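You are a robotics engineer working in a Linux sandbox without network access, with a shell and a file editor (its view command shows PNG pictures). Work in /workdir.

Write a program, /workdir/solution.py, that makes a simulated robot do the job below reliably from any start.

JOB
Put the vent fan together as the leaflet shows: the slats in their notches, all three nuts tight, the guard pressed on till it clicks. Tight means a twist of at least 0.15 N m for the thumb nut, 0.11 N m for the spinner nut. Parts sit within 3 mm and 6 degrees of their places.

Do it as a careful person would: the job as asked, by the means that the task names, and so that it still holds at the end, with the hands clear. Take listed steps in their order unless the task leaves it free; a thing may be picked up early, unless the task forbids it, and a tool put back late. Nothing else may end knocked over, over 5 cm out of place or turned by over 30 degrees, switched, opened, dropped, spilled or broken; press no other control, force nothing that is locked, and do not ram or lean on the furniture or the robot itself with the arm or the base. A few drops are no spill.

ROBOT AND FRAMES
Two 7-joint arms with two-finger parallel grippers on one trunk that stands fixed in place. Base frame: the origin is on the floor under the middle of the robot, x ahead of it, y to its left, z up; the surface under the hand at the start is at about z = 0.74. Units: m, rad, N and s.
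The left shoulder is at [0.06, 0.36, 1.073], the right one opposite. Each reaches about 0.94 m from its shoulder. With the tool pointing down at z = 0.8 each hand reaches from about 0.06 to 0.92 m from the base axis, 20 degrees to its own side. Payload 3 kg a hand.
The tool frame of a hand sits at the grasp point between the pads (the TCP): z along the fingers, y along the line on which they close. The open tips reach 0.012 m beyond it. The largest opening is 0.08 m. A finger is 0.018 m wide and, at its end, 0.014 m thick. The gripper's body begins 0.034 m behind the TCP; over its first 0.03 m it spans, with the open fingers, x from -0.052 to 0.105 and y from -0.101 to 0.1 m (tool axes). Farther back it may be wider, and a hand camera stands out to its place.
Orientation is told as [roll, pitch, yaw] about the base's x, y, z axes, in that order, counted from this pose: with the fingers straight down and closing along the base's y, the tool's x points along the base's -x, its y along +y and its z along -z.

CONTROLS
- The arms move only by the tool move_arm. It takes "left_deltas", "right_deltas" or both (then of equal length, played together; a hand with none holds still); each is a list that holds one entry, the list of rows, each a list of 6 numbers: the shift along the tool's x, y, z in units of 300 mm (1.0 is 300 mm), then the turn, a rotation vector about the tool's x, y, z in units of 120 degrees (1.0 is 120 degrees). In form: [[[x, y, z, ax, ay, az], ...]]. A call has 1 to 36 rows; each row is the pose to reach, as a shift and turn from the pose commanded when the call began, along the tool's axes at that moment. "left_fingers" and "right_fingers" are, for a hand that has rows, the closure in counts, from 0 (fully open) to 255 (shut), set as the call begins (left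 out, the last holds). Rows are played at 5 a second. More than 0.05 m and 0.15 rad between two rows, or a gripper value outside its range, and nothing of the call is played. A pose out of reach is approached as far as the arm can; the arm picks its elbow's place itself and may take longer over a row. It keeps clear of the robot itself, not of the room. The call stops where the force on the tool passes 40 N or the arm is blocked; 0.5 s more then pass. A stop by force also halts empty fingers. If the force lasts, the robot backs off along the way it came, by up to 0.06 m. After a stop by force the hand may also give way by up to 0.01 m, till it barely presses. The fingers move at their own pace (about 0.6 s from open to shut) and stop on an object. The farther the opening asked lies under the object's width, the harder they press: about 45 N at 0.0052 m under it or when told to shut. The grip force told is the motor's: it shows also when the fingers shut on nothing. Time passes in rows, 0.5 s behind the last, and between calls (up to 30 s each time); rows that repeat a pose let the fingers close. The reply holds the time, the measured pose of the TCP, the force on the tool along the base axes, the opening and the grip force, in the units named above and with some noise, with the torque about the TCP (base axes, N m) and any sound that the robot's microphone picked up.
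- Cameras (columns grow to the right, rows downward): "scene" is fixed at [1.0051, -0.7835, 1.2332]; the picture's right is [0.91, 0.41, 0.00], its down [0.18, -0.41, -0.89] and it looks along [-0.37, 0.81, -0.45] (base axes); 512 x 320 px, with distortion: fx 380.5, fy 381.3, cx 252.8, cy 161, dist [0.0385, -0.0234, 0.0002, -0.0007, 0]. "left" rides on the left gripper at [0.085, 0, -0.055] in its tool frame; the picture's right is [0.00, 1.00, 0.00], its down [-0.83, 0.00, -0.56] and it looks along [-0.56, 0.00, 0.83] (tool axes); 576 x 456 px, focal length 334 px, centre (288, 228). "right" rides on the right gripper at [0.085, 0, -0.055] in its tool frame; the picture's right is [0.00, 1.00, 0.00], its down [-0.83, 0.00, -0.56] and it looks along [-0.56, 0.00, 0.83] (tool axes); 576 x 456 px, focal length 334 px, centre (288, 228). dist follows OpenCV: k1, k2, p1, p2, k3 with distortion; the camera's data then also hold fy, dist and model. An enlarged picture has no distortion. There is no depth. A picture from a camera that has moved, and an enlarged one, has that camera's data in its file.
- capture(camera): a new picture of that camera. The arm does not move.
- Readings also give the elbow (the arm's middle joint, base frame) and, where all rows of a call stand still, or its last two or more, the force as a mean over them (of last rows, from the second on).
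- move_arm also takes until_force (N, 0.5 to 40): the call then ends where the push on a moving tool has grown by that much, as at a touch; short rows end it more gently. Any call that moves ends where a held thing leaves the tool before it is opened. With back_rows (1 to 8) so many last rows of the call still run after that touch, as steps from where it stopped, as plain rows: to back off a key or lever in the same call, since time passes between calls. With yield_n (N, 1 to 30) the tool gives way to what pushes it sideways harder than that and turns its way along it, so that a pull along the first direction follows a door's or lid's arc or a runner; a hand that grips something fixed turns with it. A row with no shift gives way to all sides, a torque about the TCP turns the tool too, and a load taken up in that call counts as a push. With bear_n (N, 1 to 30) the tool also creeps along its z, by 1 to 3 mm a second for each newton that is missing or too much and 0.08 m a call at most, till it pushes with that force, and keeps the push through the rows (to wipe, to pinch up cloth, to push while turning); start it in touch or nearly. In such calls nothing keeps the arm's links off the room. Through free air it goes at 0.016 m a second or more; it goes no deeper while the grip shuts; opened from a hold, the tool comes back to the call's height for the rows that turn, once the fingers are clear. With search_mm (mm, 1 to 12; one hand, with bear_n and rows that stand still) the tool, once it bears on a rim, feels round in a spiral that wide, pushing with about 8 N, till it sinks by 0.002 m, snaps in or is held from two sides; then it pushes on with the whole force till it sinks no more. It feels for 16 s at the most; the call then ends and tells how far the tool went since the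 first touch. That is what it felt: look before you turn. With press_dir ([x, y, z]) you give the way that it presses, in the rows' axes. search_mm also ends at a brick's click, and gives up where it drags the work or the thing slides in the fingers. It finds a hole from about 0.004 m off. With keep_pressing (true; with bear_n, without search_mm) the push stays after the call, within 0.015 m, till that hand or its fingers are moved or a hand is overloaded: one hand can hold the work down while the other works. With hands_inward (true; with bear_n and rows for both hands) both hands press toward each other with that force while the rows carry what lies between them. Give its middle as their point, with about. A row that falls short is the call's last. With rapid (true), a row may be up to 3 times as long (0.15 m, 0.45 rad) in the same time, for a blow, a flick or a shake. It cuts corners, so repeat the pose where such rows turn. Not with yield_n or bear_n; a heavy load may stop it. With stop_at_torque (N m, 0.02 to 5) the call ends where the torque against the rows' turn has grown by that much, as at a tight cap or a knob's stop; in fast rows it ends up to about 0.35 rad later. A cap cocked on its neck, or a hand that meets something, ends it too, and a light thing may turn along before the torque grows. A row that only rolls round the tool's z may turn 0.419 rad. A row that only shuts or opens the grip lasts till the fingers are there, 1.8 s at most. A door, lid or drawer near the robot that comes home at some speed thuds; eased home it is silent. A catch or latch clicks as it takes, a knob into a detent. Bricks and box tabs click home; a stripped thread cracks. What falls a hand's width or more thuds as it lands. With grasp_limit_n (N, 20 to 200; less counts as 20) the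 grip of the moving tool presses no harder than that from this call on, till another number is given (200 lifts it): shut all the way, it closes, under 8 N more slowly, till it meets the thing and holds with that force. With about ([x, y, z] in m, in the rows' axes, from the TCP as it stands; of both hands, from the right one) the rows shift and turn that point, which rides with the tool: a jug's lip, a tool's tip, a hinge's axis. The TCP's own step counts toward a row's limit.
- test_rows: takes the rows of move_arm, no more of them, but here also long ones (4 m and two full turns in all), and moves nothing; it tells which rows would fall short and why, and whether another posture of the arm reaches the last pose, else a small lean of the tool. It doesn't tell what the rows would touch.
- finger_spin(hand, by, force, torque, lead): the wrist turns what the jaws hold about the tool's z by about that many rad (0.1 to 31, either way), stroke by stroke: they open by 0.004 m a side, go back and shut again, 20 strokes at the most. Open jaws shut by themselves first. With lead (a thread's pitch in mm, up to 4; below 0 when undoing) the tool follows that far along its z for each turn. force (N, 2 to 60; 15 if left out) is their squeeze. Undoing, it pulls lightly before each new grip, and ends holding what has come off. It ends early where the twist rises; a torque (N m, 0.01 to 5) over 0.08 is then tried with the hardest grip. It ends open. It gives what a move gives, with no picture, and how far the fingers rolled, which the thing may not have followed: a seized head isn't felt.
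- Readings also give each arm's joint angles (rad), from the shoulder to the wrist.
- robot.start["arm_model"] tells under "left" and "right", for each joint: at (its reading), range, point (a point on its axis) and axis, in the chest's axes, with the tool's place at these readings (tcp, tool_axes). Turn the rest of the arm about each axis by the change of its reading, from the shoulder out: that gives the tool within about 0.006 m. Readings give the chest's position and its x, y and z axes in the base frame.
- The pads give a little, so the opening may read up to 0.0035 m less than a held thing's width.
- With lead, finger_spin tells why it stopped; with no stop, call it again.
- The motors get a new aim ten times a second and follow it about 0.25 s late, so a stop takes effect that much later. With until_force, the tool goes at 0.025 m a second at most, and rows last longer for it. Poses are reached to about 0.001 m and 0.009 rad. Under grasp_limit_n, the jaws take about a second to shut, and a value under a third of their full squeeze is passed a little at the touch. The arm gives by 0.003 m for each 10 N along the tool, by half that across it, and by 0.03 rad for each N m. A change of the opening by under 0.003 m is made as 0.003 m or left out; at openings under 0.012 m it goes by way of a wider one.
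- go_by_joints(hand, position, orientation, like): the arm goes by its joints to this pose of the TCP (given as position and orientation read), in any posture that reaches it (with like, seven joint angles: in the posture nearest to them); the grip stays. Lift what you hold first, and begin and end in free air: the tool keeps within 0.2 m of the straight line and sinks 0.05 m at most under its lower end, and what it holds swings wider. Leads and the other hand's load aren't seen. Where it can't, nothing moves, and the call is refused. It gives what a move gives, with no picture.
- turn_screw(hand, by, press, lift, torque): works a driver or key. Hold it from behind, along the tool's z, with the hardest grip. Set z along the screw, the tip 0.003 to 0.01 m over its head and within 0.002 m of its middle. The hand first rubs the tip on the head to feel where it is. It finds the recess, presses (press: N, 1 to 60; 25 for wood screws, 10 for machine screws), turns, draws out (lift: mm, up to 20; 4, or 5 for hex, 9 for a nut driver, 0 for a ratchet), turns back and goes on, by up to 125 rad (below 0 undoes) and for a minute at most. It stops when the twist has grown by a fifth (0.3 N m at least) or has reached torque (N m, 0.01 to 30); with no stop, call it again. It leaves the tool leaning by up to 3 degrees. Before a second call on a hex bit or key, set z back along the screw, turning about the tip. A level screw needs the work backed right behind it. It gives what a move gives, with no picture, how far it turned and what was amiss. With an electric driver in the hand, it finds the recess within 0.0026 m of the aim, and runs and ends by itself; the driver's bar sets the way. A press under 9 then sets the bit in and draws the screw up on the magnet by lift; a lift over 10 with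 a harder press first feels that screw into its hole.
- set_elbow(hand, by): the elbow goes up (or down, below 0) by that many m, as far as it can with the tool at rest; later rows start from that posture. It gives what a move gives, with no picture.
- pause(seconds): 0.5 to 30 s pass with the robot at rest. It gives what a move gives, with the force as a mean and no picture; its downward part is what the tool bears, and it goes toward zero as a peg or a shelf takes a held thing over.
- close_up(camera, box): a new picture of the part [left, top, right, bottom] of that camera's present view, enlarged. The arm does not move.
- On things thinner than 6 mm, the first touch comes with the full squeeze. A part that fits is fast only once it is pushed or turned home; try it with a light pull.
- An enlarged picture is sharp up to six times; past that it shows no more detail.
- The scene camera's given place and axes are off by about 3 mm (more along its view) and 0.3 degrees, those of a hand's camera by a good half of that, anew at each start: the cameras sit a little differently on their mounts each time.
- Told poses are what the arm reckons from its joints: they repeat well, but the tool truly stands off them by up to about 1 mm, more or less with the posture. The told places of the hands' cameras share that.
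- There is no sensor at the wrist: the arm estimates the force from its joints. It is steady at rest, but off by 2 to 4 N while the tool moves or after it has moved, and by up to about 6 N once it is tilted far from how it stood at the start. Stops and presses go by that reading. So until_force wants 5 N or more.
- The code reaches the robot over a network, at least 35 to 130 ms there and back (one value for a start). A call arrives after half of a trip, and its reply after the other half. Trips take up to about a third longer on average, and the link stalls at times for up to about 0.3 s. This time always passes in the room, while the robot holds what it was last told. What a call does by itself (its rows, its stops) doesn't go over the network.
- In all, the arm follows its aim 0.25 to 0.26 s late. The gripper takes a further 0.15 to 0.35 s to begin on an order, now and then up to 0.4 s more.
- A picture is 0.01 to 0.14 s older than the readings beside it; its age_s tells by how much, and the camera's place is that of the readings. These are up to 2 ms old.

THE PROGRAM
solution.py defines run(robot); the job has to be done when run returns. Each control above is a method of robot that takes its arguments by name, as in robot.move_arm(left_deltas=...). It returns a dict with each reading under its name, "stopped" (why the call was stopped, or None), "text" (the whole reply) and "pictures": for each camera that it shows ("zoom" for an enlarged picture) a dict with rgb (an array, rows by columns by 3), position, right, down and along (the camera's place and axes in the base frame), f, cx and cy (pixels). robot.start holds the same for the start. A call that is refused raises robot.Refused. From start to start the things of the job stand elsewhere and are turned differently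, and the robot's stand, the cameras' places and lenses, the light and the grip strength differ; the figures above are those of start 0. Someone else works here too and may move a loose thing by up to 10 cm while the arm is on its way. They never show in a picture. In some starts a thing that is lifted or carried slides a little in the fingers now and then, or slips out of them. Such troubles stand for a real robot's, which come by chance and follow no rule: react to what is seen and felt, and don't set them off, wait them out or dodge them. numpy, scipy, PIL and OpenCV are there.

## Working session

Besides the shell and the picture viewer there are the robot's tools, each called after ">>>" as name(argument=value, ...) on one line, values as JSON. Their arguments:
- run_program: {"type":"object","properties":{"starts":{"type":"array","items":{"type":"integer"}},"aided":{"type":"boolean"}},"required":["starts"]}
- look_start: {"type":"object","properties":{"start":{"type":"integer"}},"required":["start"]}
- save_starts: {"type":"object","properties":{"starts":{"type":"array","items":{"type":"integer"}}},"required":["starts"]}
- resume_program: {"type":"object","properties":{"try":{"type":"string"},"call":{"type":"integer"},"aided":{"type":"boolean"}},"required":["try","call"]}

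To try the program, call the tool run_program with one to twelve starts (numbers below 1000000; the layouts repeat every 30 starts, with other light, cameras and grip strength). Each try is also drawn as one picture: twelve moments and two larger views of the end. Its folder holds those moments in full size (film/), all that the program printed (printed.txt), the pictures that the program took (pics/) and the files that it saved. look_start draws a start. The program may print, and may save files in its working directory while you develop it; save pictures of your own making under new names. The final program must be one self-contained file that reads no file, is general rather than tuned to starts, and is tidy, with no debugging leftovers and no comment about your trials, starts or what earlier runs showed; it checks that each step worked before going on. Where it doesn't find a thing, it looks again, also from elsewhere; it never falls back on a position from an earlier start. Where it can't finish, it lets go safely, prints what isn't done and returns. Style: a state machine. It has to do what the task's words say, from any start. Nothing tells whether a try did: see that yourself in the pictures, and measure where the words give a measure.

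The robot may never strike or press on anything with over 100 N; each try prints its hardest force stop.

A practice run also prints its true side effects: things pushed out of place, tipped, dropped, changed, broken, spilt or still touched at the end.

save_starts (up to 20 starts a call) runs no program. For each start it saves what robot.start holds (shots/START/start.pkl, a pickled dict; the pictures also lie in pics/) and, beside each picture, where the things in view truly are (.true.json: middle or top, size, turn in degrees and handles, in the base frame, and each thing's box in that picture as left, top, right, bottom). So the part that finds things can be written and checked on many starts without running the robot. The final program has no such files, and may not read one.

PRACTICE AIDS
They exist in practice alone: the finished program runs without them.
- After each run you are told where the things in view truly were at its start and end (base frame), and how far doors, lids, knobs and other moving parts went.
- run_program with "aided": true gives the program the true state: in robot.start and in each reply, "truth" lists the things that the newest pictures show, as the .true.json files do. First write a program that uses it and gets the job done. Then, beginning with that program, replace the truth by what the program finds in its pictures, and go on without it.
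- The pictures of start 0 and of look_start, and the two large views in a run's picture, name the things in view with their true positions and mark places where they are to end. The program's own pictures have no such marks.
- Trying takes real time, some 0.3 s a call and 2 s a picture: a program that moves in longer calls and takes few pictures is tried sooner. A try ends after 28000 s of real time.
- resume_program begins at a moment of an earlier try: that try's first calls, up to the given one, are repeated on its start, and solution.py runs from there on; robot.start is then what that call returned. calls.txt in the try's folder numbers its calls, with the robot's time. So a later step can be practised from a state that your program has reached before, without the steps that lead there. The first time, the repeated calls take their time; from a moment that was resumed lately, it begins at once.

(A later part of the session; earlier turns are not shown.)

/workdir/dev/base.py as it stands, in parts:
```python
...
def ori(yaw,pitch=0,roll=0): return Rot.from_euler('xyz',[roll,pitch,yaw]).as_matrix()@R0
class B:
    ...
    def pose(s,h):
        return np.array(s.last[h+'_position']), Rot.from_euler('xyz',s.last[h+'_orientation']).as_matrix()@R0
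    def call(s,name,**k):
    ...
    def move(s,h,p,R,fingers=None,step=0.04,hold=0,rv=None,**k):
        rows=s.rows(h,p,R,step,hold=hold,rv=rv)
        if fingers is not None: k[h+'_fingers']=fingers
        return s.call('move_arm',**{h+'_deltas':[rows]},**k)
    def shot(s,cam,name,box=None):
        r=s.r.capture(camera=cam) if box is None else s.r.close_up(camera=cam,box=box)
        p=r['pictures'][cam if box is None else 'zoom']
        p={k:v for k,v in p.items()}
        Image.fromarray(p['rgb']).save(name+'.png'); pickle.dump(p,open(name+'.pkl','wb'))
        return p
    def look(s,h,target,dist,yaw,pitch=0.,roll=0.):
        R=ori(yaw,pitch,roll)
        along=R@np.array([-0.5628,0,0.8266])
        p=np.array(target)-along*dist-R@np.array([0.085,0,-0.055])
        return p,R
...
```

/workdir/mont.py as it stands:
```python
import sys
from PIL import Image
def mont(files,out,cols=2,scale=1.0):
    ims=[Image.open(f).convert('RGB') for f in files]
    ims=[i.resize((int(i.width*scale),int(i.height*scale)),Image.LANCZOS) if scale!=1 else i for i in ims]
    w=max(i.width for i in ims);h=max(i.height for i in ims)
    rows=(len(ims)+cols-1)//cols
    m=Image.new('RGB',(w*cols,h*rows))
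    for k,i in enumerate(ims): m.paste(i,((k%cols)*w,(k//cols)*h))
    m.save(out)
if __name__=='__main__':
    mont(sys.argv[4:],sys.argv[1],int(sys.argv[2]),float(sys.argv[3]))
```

View /tmp/a2.png

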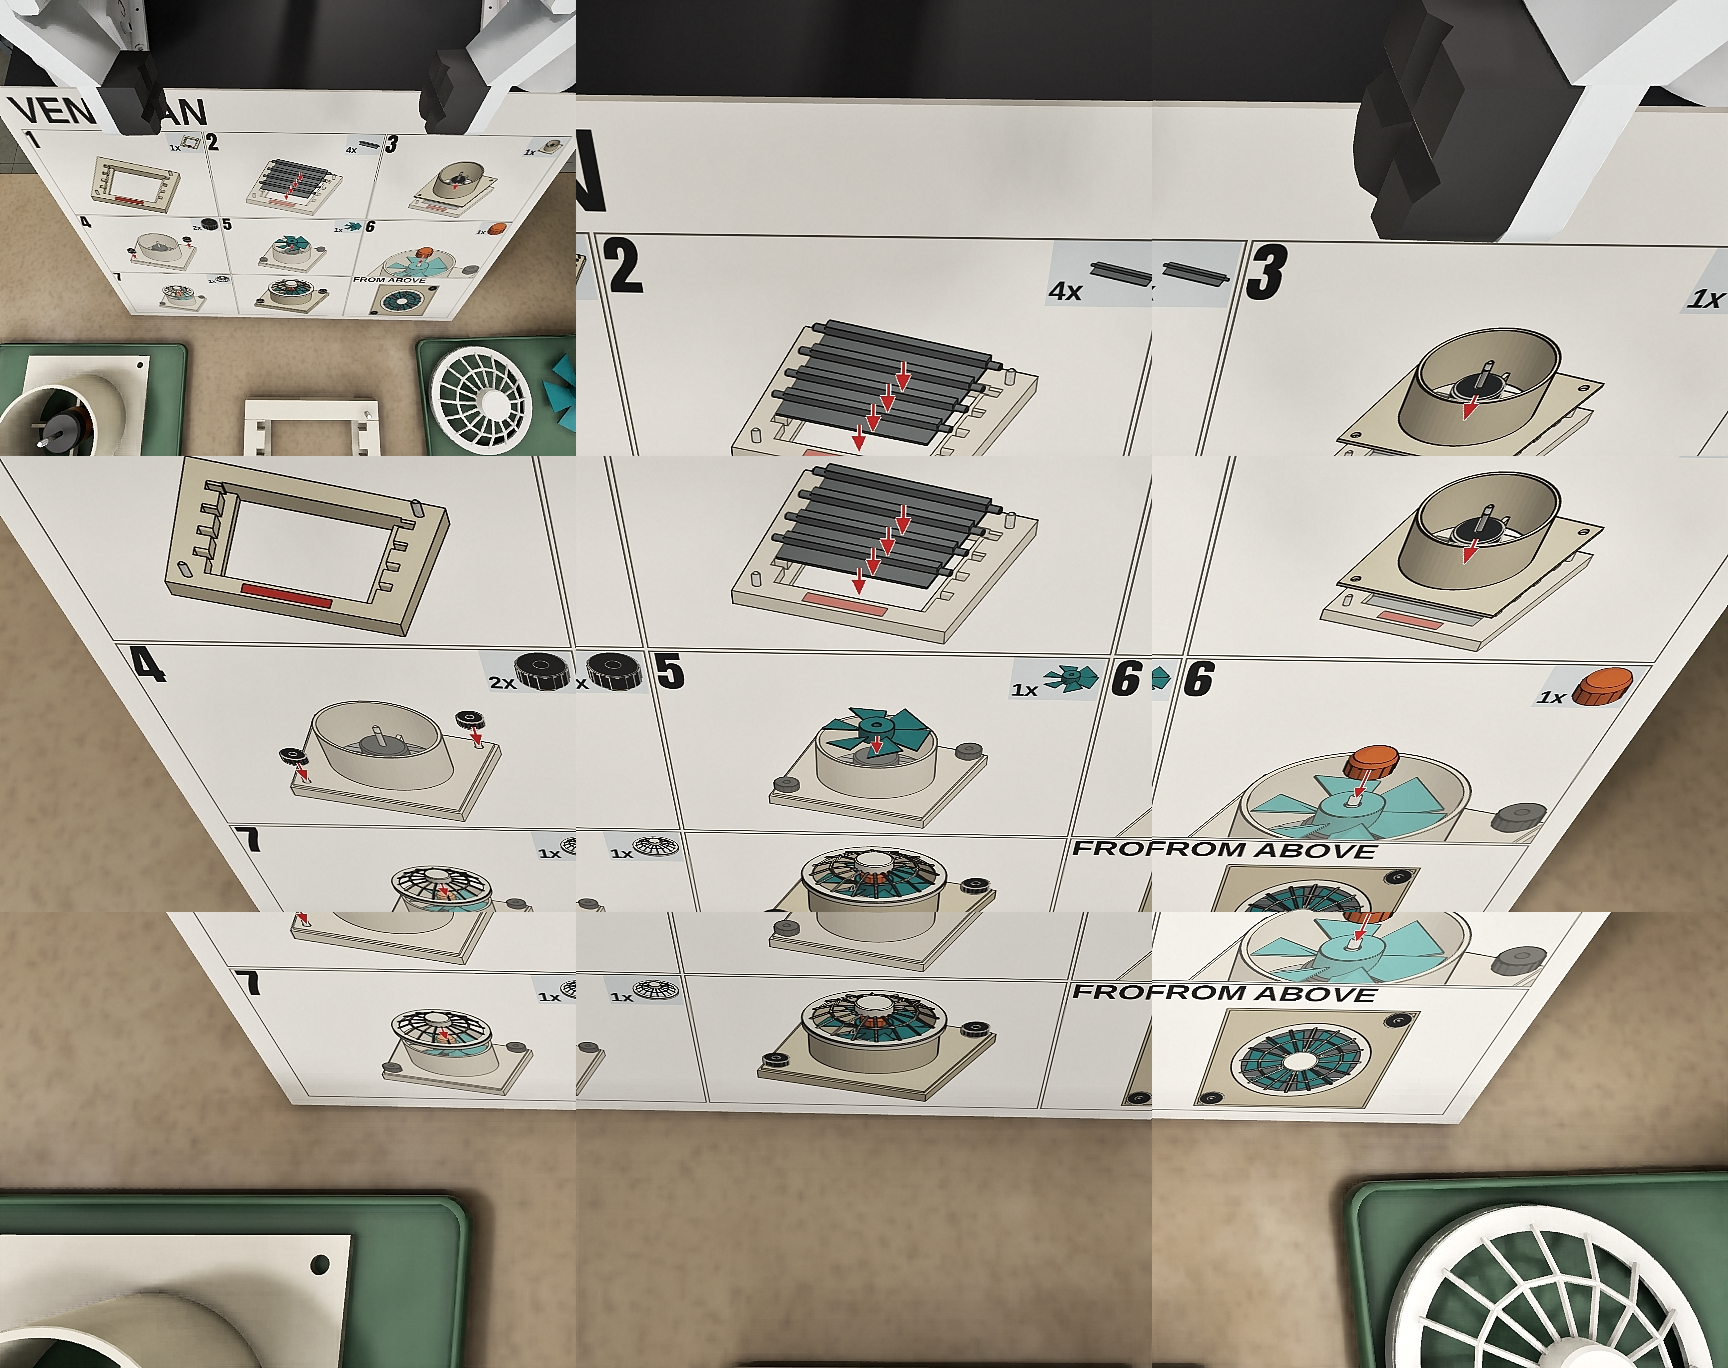

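```bash
cd /workdir/runs/003_start0; python3 ../../mont.py /tmp/a.png 3 1 fr_a.png frz_a.png frz_b.png hoz_a.png hoz_b.png hozz_a.png; python3 ../../mont.py /tmp/b.png 3 1 sl_az.png sl_bz.png sl_cz.png wh_az.png wh_bz.png gu_bz.png
```

```text
(no output)
```

View /tmp/a.png

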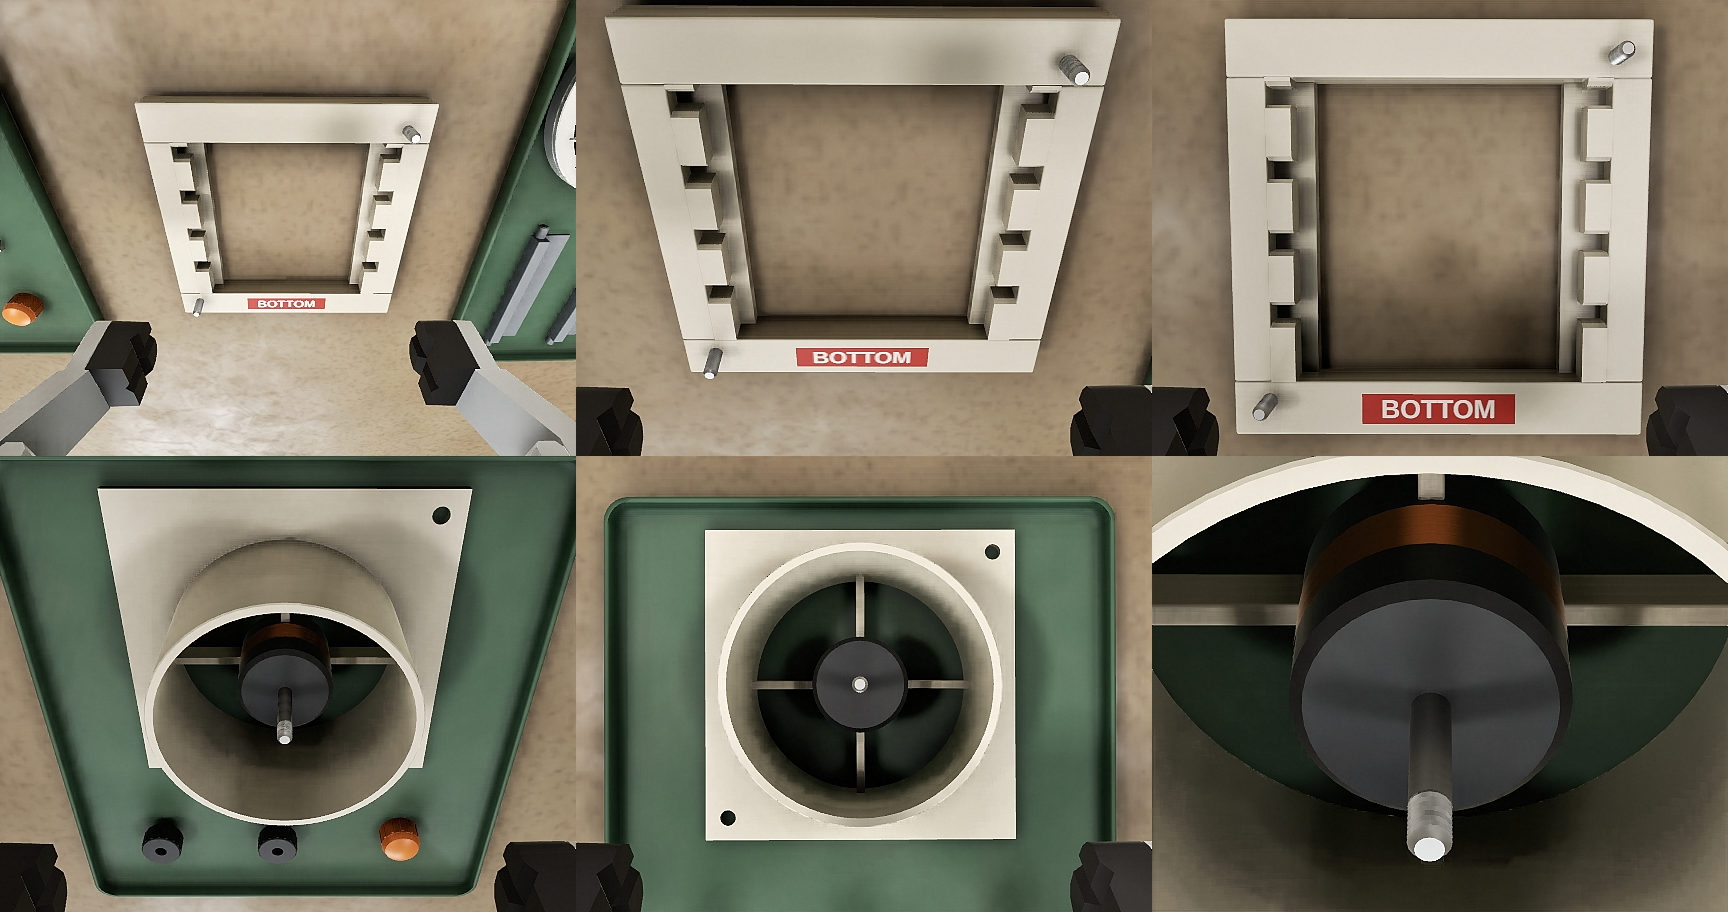

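View /tmp/b.png

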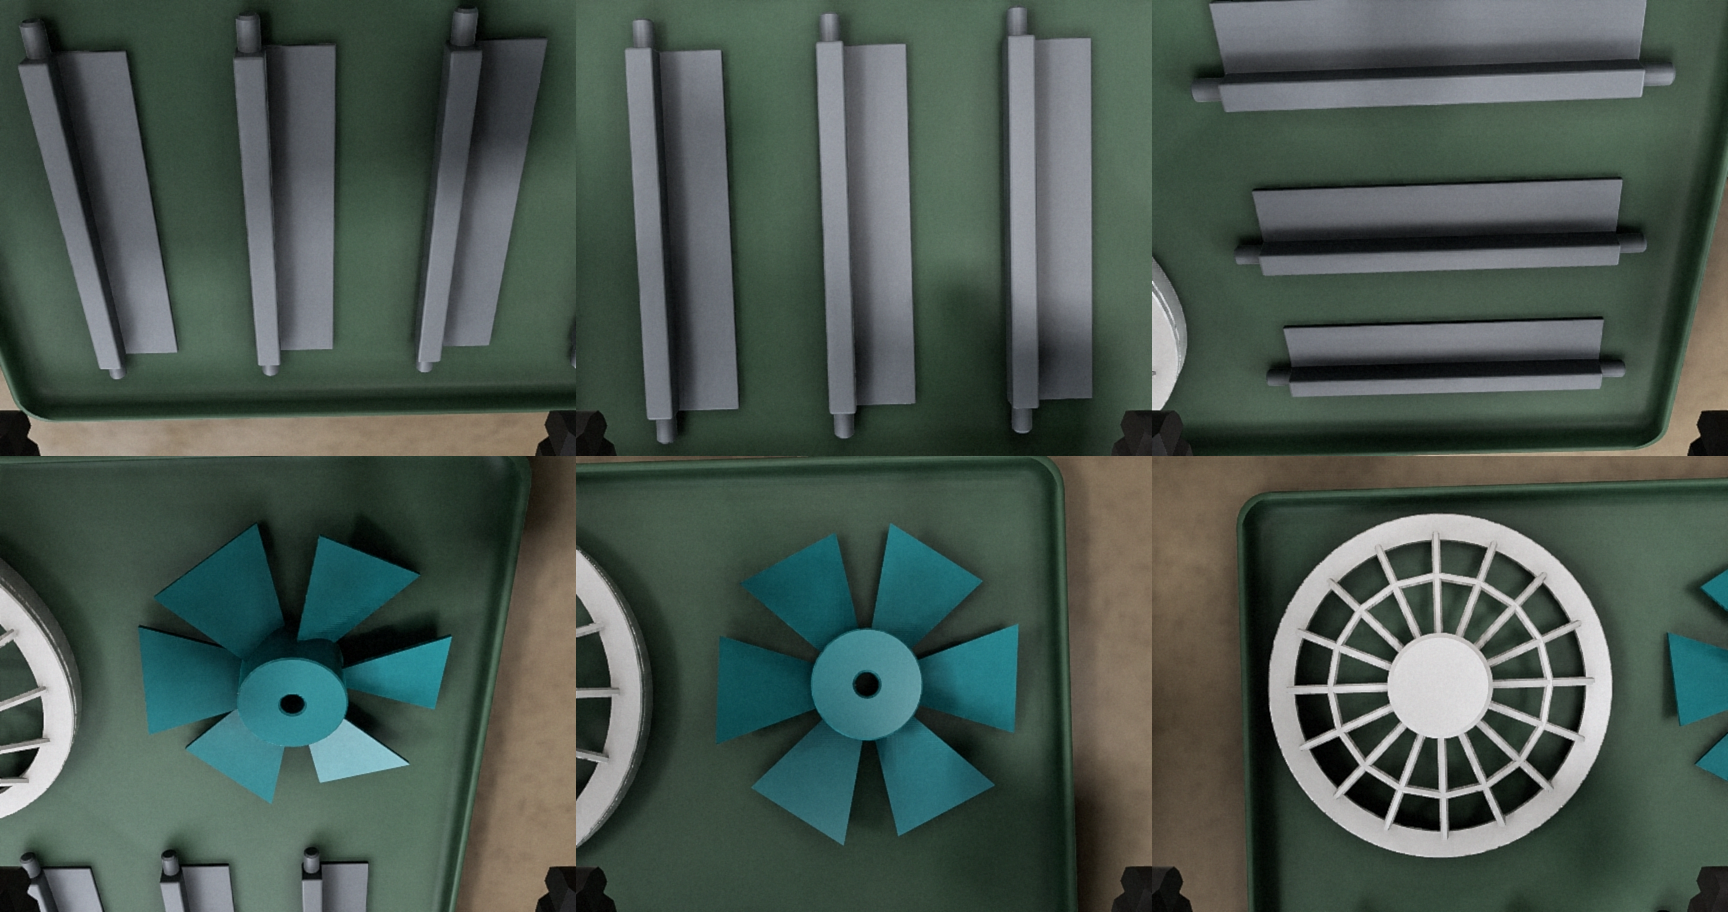

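```bash
cd /workdir/dev; cat > tk.py <<'EOF'
import numpy as np, pickle, cv2, json
from PIL import Image
def load(p): return pickle.load(open(p,'rb'))
def axes(p): return np.array([p['right'],p['down'],p['along']],float)
def proj(p,X):
    q=(np.asarray(X,float)-p['position'])@axes(p).T
    return np.stack([p['f']*q[...,0]/q[...,2]+p['cx'],p.get('fy',p['f'])*q[...,1]/q[...,2]+p['cy']],-1)
def ray(p,uv):
    uv=np.asarray(uv,float)
    d=np.stack([(uv[...,0]-p['cx'])/p['f'],(uv[...,1]-p['cy'])/p['f'],np.ones(uv.shape[:-1])],-1)@axes(p)
    return d
def back(p,uv,z):
    d=ray(p,uv); t=(z-p['position'][2])/d[...,2]
    return p['position']+d*t[...,None]
def rect(p,c,half,res=0.0002,grid=0.01,yaw=0):
    n=int(round(2*half/res))
    a=(np.arange(n)-(n-1)/2)*res
    V,U=np.meshgrid(a,a)  # rows = +x, cols=+y
    cs,sn=np.cos(yaw),np.sin(yaw)
    X=np.stack([c[0]+U*cs-V*sn,c[1]+U*sn+V*cs,np.full_like(U,c[2])],-1)
    uv=(proj(p,X)-0.5).astype(np.float32)
    im=cv2.remap(p['rgb'],uv[...,0],uv[...,1],cv2.INTER_CUBIC)
    if grid:
        k=int(half/grid)
        for i in range(-k,k+1):
            x=int(round((n-1)/2+i*grid/res))
            if 0<=x<n:
                im[x,::4]=(255,0,255); im[::4,x]=(255,0,255)
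                cv2.putText(im,f'{i*grid*1000:.0f}',(x+1,10),0,0.35,(0,0,255)); cv2.putText(im,f'{i*grid*1000:.0f}',(0,x-1),0,0.35,(0,0,255))
    return im
def tri(obs):
    A=np.zeros((3,3));b=np.zeros(3)
    for p,uv in obs:
        d=ray(p,uv);d/=np.linalg.norm(d);M=np.eye(3)-np.outer(d,d);A+=M;b+=M@p['position']
    return np.linalg.solve(A,b)
def save(ims,f,cols=2):
    w=max(i.shape[1] for i in ims);h=max(i.shape[0] for i in ims)
    m=np.zeros((h*((len(ims)+cols-1)//cols),w*cols,3),np.uint8)
    for k,i in enumerate(ims):
        if i.ndim==2: i=np.dstack([i]*3)
        m[(k//cols)*h:(k//cols)*h+i.shape[0],(k%cols)*w:(k%cols)*w+i.shape[1]]=i
    Image.fromarray(m).save(f)
EOF
python3 - <<'EOF'
from tk import *
D='../runs/003_start0/'
a,b=load(D+'frz_a.pkl'),load(D+'frz_b.pkl')
print({k:v for k,v in a.items() if k!='rgb'})
for n,ua,ub in [('c1',(606-576,18),(1226-1152,19)),('c2',(1120-576,19),(1653-1152,19)),('c3',(691-576,372),(1238-1152,433)),('c4',(1032-576,372),(1640-1152,433)),('s1',(1082-576,77),(1628-1152,48)),('s2',(710-576,375),(1259-1152,413))]:
    print(n,tri([(a,ua),(b,ub)]).round(4))
save([rect(b,[0.644,-0.014,0.756],0.085,0.0002),rect(a,[0.644,-0.014,0.756],0.085,0.0002)],'/tmp/a.png')
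a,b=load(D+'hoz_a.pkl'),load(D+'hoz_b.pkl')
for n,ua,ub in [('c1',(98,489-456),(705-576,530-456)),('c2',(472,489-456),(1015-576,530-456)),('c3',(148,768-456),(706-576,840-456)),('h1',(441,515-456),(992-576,552-456)),('sh',(284,740-456),(860-576,685-456)),('rim',(285,603-456),(860-576,543-456)),('rim',(285,826-456),(860-576,827-456))]:
    print(n,tri([(a,ua),(b,ub)]).round(4))
EOF
```

```text
{'position': array([ 0.5206, -0.0145,  0.9371]), 'right': array([-6.e-04,  1.e+00,  9.e-04]), 'down': array([ 0.827 , -0.    ,  0.5622]), 'along': array([ 0.5622,  0.0011, -0.827 ]), 'f': 565.4, 'cx': 288.8, 'cy': 228.8, 'age_s': 0.052}
c1 [ 0.5648 -0.094   0.7566]
c2 [0.5651 0.0646 0.7565]
c3 [ 0.7243 -0.0949  0.7563]
c4 [0.7241 0.064  0.7566]
s1 [0.5787 0.0514 0.77  ]
s2 [ 0.7101 -0.0811  0.7707]
c1 [ 0.5155 -0.3735  0.7488]
c2 [ 0.5156 -0.2195  0.7481]
c3 [ 0.6694 -0.3739  0.7488]
h1 [ 0.5264 -0.2308  0.7478]
sh [ 0.5928 -0.2966  0.816 ]
rim [ 0.5374 -0.2963  0.8093]
rim [ 0.6479 -0.2966  0.8105]
```

View /tmp/a.png

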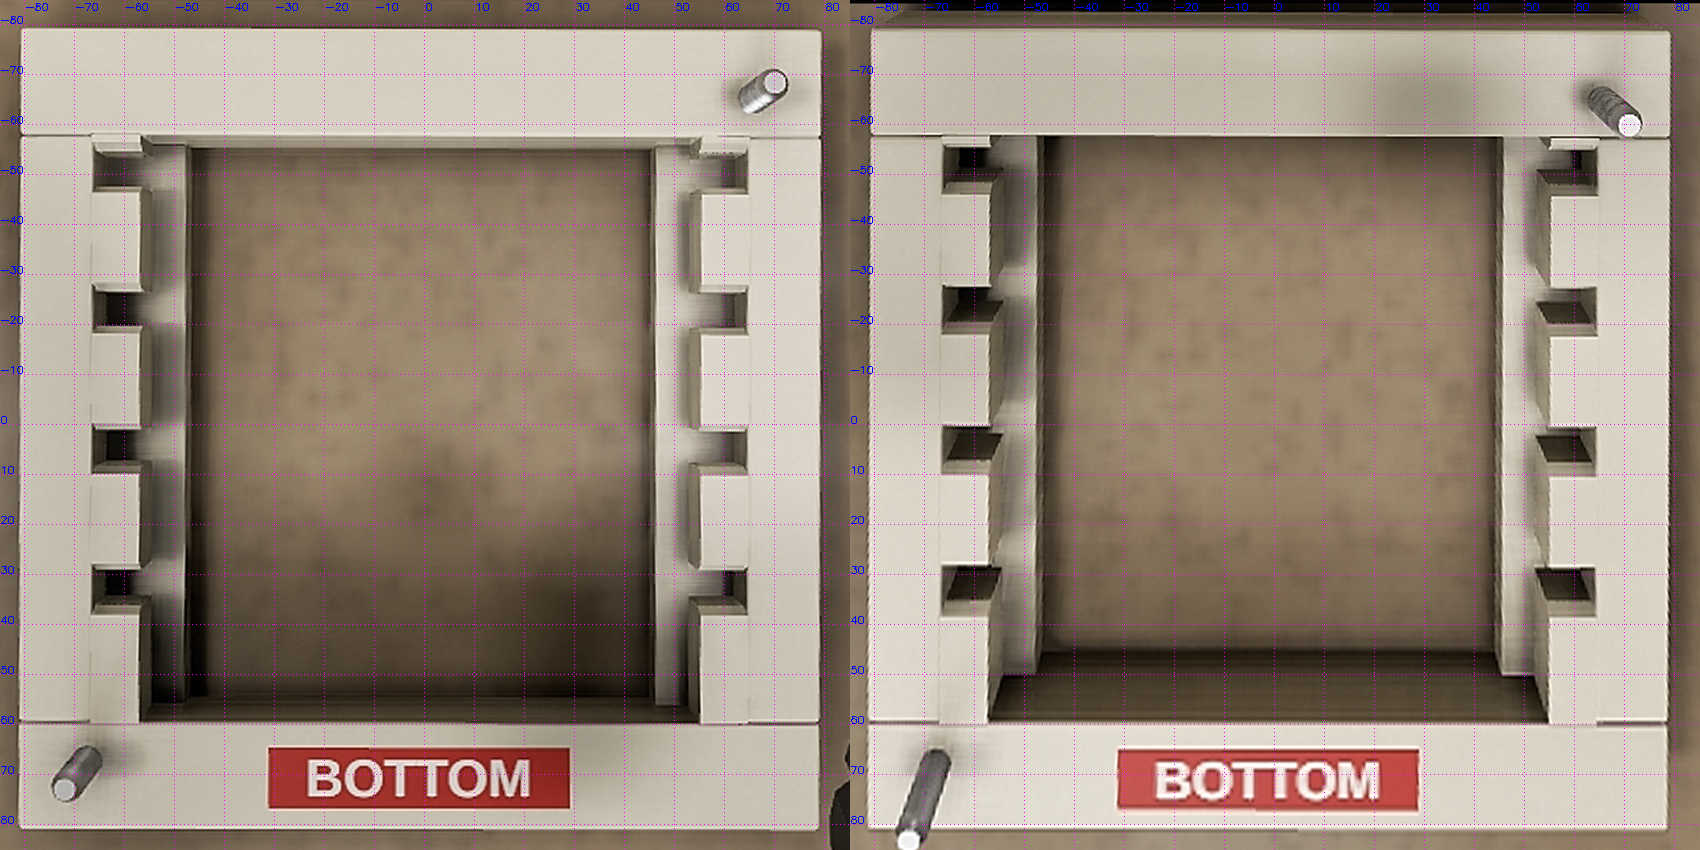

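```bash
cd /workdir/dev; python3 - <<'EOF'
from tk import *
D='../runs/003_start0/'
a,b,c=load(D+'sl_az.pkl'),load(D+'sl_bz.pkl'),load(D+'sl_cz.pkl')
for n,ua,ub,uc in [('ridge1',(235,57),(817-576,42),(1262-1152,275)),('ridge2',(258,366),(830-576,414),(1619-1152,264)),('flap1',(335,44),(905-576,44),(1253-1152,191)),('flap2',(332,349),(915-576,403),(1622-1152,180))]:
    print(n,tri([(a,ua),(b,ub)]).round(4),tri([(a,ua),(b,ub),(c,uc)]).round(4))
save([rect(b,[0.71,0.229,0.7535],0.07,0.00016,grid=0.005,yaw=np.radians(1.7)),rect(c,[0.71,0.229,0.7535],0.07,0.00016,grid=0.005,yaw=np.radians(1.7))],'/tmp/a.png')
EOF
```

```text
ridge1 [0.6557 0.2163 0.7523] [0.6557 0.2162 0.7523]
ridge2 [0.7644 0.2195 0.7528] [0.7651 0.2195 0.7519]
flap1 [0.6549 0.2418 0.7449] [0.655  0.2418 0.7445]
flap2 [0.7637 0.2453 0.7454] [0.7639 0.2453 0.7452]
```

View /tmp/a.png

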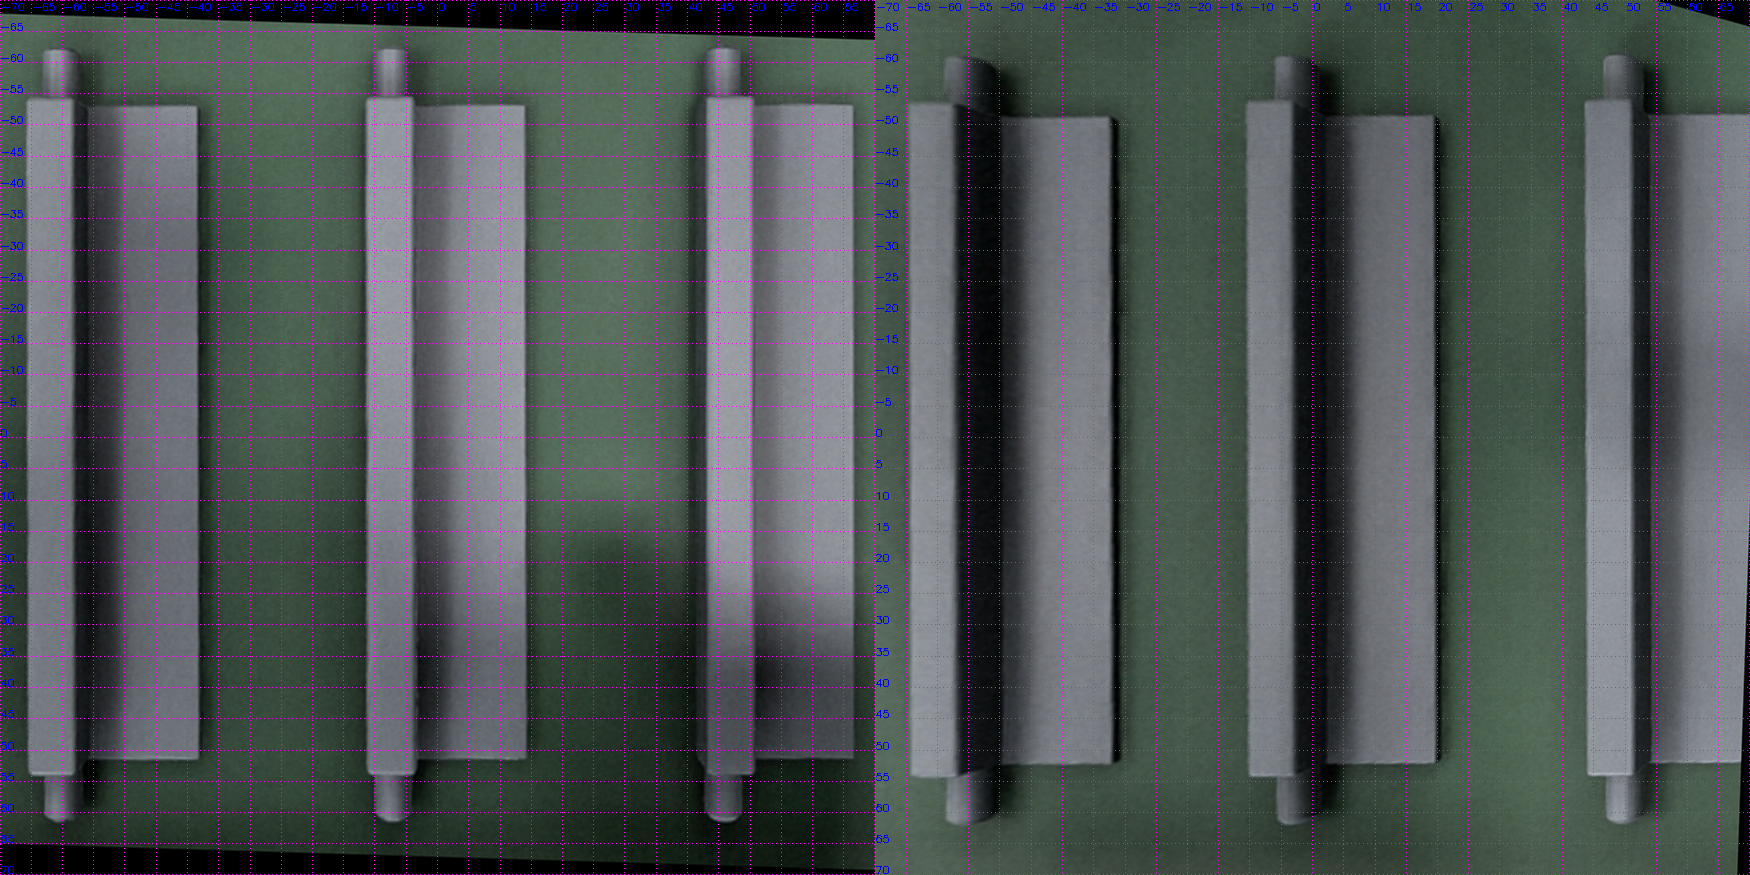

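```bash
cd /workdir/dev; cat > e2.py <<'EOF'
def zoombox(k,cx=288,cy=228): return [int(cx-288/k),int(cy-228/k),int(cx+288/k),int(cy+228/k)]
def run(robot):
    b=B(robot)
    h='right'
    sc=robot.start['pictures']['scene']
    c=np.array(sc['position']);al=np.array(sc['along']);dn=np.array(sc['down']);rt=np.array(sc['right'])
    p=c+al*0.62+dn*0.04
    def sbox(X,k):
        q=np.array([rt,dn,al])@(X-c); u=sc['f']*q[0]/q[2]+sc['cx']; v=sc['f']*q[1]/q[2]+sc['cy']
        return [int(u-256/k),int(v-160/k),int(u+256/k),int(v+160/k)]
    out={}
    for nm,x in (('side',-rt),('front',al)):
        R=np.array([x,np.cross(dn,x),dn]).T
        u,_,vt=np.linalg.svd(R);R=u@vt
        b.move(h,p,R,fingers=0,hold=2)
        out[nm]=b.pose(h)
        b.shot('scene',nm,sbox(p-dn*0.04,2.8))
        b.shot('scene',nm+'z',sbox(p-dn*0.02,6))
        b.move(h,p,R,fingers=180,hold=5)
        b.shot('scene',nm+'zc',sbox(p-dn*0.02,6))
    pickle.dump(out,open('poses.pkl','wb'))
    b.shot(h,'fing');b.shot(h,'fingz',zoombox(2.5,288,350))
    b.move(h,p,R,fingers=255,hold=5)
    b.shot(h,'fingc');b.shot(h,'fingcz',zoombox(2.5,288,350))
    b.move(h,[0.7,-0.3,1.0],ori(0),fingers=0)
    p,R=b.look(h,[0.725,-0.26,0.753],0.2,1.57,-0.0)
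    R=Rot.from_euler('z',1.57).as_matrix()@ori(0,-0.5)
    p=np.array([0.725,-0.3,0.753])-R@np.array([-0.5628,0,0.8266])*0.2-R@np.array([0.085,0,-0.055])
    p[2]=max(p[2],0.87)
    b.move(h,[p[0],p[1],1.0],R)
    b.move(h,p,R,hold=2)
    b.shot(h,'nuts')
    for nm,X in (('n1',[0.725,-0.3,0.753]),('n2',[0.725,-0.225,0.753])):
        pc=robot.capture(camera=h)['pictures'][h]
        q=np.array([pc['right'],pc['down'],pc['along']])@(np.array(X)-pc['position'])
        b.shot(h,nm,zoombox(6,288+pc['f']*q[0]/q[2],228+pc['f']*q[1]/q[2]))
    for nm,X in (('sn1',[0.725,-0.37,0.753]),('sn2',[0.725,-0.225,0.753]),('sg',[0.563,0.193,0.765]),('sw',[0.559,0.321,0.755])):
        b.shot('scene',nm,sbox(np.array(X),6))
    h='left'
    R=Rot.from_euler('z',-1.57).as_matrix()@ori(0,-0.5)
    p=np.array([0.563,0.25,0.76])-R@np.array([-0.5628,0,0.8266])*0.3-R@np.array([0.085,0,-0.055])
    b.move(h,[p[0],p[1],1.0],R)
    b.move(h,p,R,hold=2)
    b.shot(h,'gw')
    for nm,X,k in (('g1',[0.563,0.193,0.765],3),('w1',[0.559,0.321,0.755],3)):
        pc=robot.capture(camera=h)['pictures'][h]
        q=np.array([pc['right'],pc['down'],pc['along']])@(np.array(X)-pc['position'])
        b.shot(h,nm,zoombox(k,288+pc['f']*q[0]/q[2],228+pc['f']*q[1]/q[2]))
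EOF
cat base.py e2.py > ../solution.py
```

```text
(no output)
```

>>> run_program(starts=[0], aided=true)

```text
start 0: the program ran to its end; ended at 28 s after 34 calls; force stops 0; side effects: none; picture: runs/004_start0/film.png
truly, at the start (base frame, m): louvre frame middle [0.644, -0.014, 0.755], turned 90.0 degrees; louvre slat middle [0.711, 0.174, 0.749], turned -178.0 degrees; louvre slat middle [0.71, 0.229, 0.749], turned -178.0 degrees; louvre slat middle [0.708, 0.284, 0.749], turned -178.0 degrees; louvre slat middle [0.707, 0.339, 0.749], turned -178.0 degrees; motor housing middle [0.592, -0.295, 0.78], turned 90.0 degrees; fan wheel middle [0.559, 0.321, 0.755], turned 92.0 degrees; thumb nut middle [0.725, -0.37, 0.752], turned 90.0 degrees; thumb nut middle [0.725, -0.3, 0.752], turned 90.0 degrees; spinner nut middle [0.725, -0.225, 0.753], turned 90.0 degrees; finger guard middle [0.563, 0.193, 0.765], turned 92.0 degrees; fan leaflet middle [0.372, -0.037, 0.873], turned 89.0 degrees; fan housing tray middle [0.64, -0.295, 0.747], turned 90.0 degrees; slat tray middle [0.641, 0.255, 0.747], turned 92.0 degrees
truly, at the end (base frame, m): louvre frame middle [0.644, -0.014, 0.755], turned 90.0 degrees; louvre slat middle [0.711, 0.174, 0.749], turned -178.0 degrees; louvre slat middle [0.71, 0.229, 0.749], turned -178.0 degrees; louvre slat middle [0.708, 0.284, 0.749], turned -178.0 degrees; louvre slat middle [0.707, 0.339, 0.749], turned -178.0 degrees; motor housing middle [0.592, -0.295, 0.78], turned 90.0 degrees; fan wheel middle [0.559, 0.321, 0.755], turned 92.0 degrees; thumb nut middle [0.725, -0.37, 0.752], turned 90.0 degrees; thumb nut middle [0.725, -0.3, 0.752], turned 90.0 degrees; spinner nut middle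 [0.725, -0.225, 0.753], turned 90.0 degrees; finger guard middle [0.563, 0.193, 0.765], turned 92.0 degrees; fan housing tray middle [0.64, -0.295, 0.747], turned 90.0 degrees; slat tray middle [0.641, 0.255, 0.747], turned 92.0 degrees
move_arm right t=2.8 p=[0.7842, -0.2953, 0.919] o=[-0.463, -0.001, 0.426] F=[-0.4, 2.3, 0.5] T=[-0.25, 0.09, 0.02] op=0.0799 g=0.0 stop=None ["right joints allow a turn about the tool's z of: [2.618, -3.84]"] pics=[]
move_arm right t=4.9 p=[0.784, -0.2948, 0.9193] o=[-0.471, -0.004, 0.428] F=[1.9, 0.8, 1.8] T=[0.06, 0.23, -0.05] op=0.0235 g=0.1 stop=None ["right joints allow a turn about the tool's z of: [2.618, -3.84]"] pics=[]
move_arm right t=8.7 p=[0.7843, -0.2952, 0.9188] o=[-0.005, -0.466, -1.146] F=[0.8, 2.5, 0.0] T=[-0.19, 0.12, -0.11] op=0.0799 g=0.0 stop=None ["right joints allow a turn about the tool's z of: [1.047, -5.411]"] pics=[]
move_arm right t=10.8 p=[0.7842, -0.2952, 0.9189] o=[0.005, -0.466, -1.15] F=[1.3, 1.5, 0.9] T=[0.0, 0.3, -0.13] op=0.0235 g=0.0 stop=None ["right joints allow a turn about the tool's z of: [1.047, -5.411]"] pics=[]
move_arm right t=13.2 p=[0.7843, -0.2952, 0.9189] o=[-0.005, -0.466, -1.147] F=[-0.4, 1.8, 0.9] T=[-0.02, -0.05, 0.01] op=0.0 g=34.3 stop=None ["right joints allow a turn about the tool's z of: [1.047, -5.411]"] pics=[]
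move_arm right t=16.2 p=[0.7002, -0.3003, 1.0005] o=[0.007, 0.005, 0.003] F=[2.4, 0.5, -0.1] T=[-0.05, 0.18, -0.09] op=0.0797 g=0.0 stop=None ["right joints allow a turn about the tool's z of: [2.094, -3.84]"] pics=[]
move_arm right t=19.4 p=[0.7249, -0.3759, 1.0008] o=[-0.007, -0.496, 1.574] F=[0.9, 2.2, 0.5] T=[-0.37, 0.12, -0.04] op=0.0797 g=0.0 stop=None ["right joints allow a turn about the tool's z of: [4.014, -2.443]"] pics=[]
move_arm right t=21.2 p=[0.7247, -0.3778, 0.8691] o=[0.002, -0.499, 1.567] F=[2.2, -0.7, 1.2] T=[-0.02, 0.2, 0.05] op=0.0797 g=0.1 stop=None ["right joints allow a turn about the tool's z of: [4.363, -2.443]"] pics=[]
move_arm left t=25.9 p=[0.5632, 0.416, 0.9998] o=[0.004, -0.501, -1.573] F=[0.0, 1.2, -1.2] T=[-0.39, 0.16, 0.15] op=0.0799 g=0.2 stop=None ["left joints allow a turn about the tool's z of: [1.396, -4.189]"] pics=[]
move_arm left t=27.5 p=[0.5622, 0.4167, 0.8896] o=[0.002, -0.499, -1.569] F=[-2.0, 0.5, -1.1] T=[-0.35, 0.12, 0.1] op=0.0799 g=0.0 stop=None ["left joints allow a turn about the tool's z of: [1.396, -4.538]"] pics=[]
```

```bash
cd /workdir/dev; python3 - <<'EOF'
from tk import *
D='../runs/004_start0/'
P=load(D+'poses.pkl')
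ims=[]
for nm,ax in (('side',0),('front',1)):
    p,R=P[nm]
    for s in ('','z','zc'):
        pic=load(D+nm+s+'.pkl')
        im=cv2.resize(pic['rgb'],None,fx=1.6,fy=1.6,interpolation=cv2.INTER_CUBIC)
        for a in np.arange(-0.12,0.121,0.01):
            for z in np.arange(-0.12,0.021,0.01):
                u,v=proj(pic,p+R[:,ax]*a+R[:,2]*z)*1.6
                cv2.circle(im,(int(u),int(v)),2 if (abs(a)<1e-6 or abs(z)<1e-6) else 1,(255,0,255),-1)
        ims.append(im)
save([ims[0],ims[3],ims[1],ims[4],ims[2],ims[5]],'/tmp/a.png')
EOF
cd ../runs/004_start0; python3 ../../mont.py /tmp/b.png 3 1 fing.png fingz.png fingcz.png n1.png n2.png nuts.png g1.png w1.png sg.png
```

```text
(no output)
```

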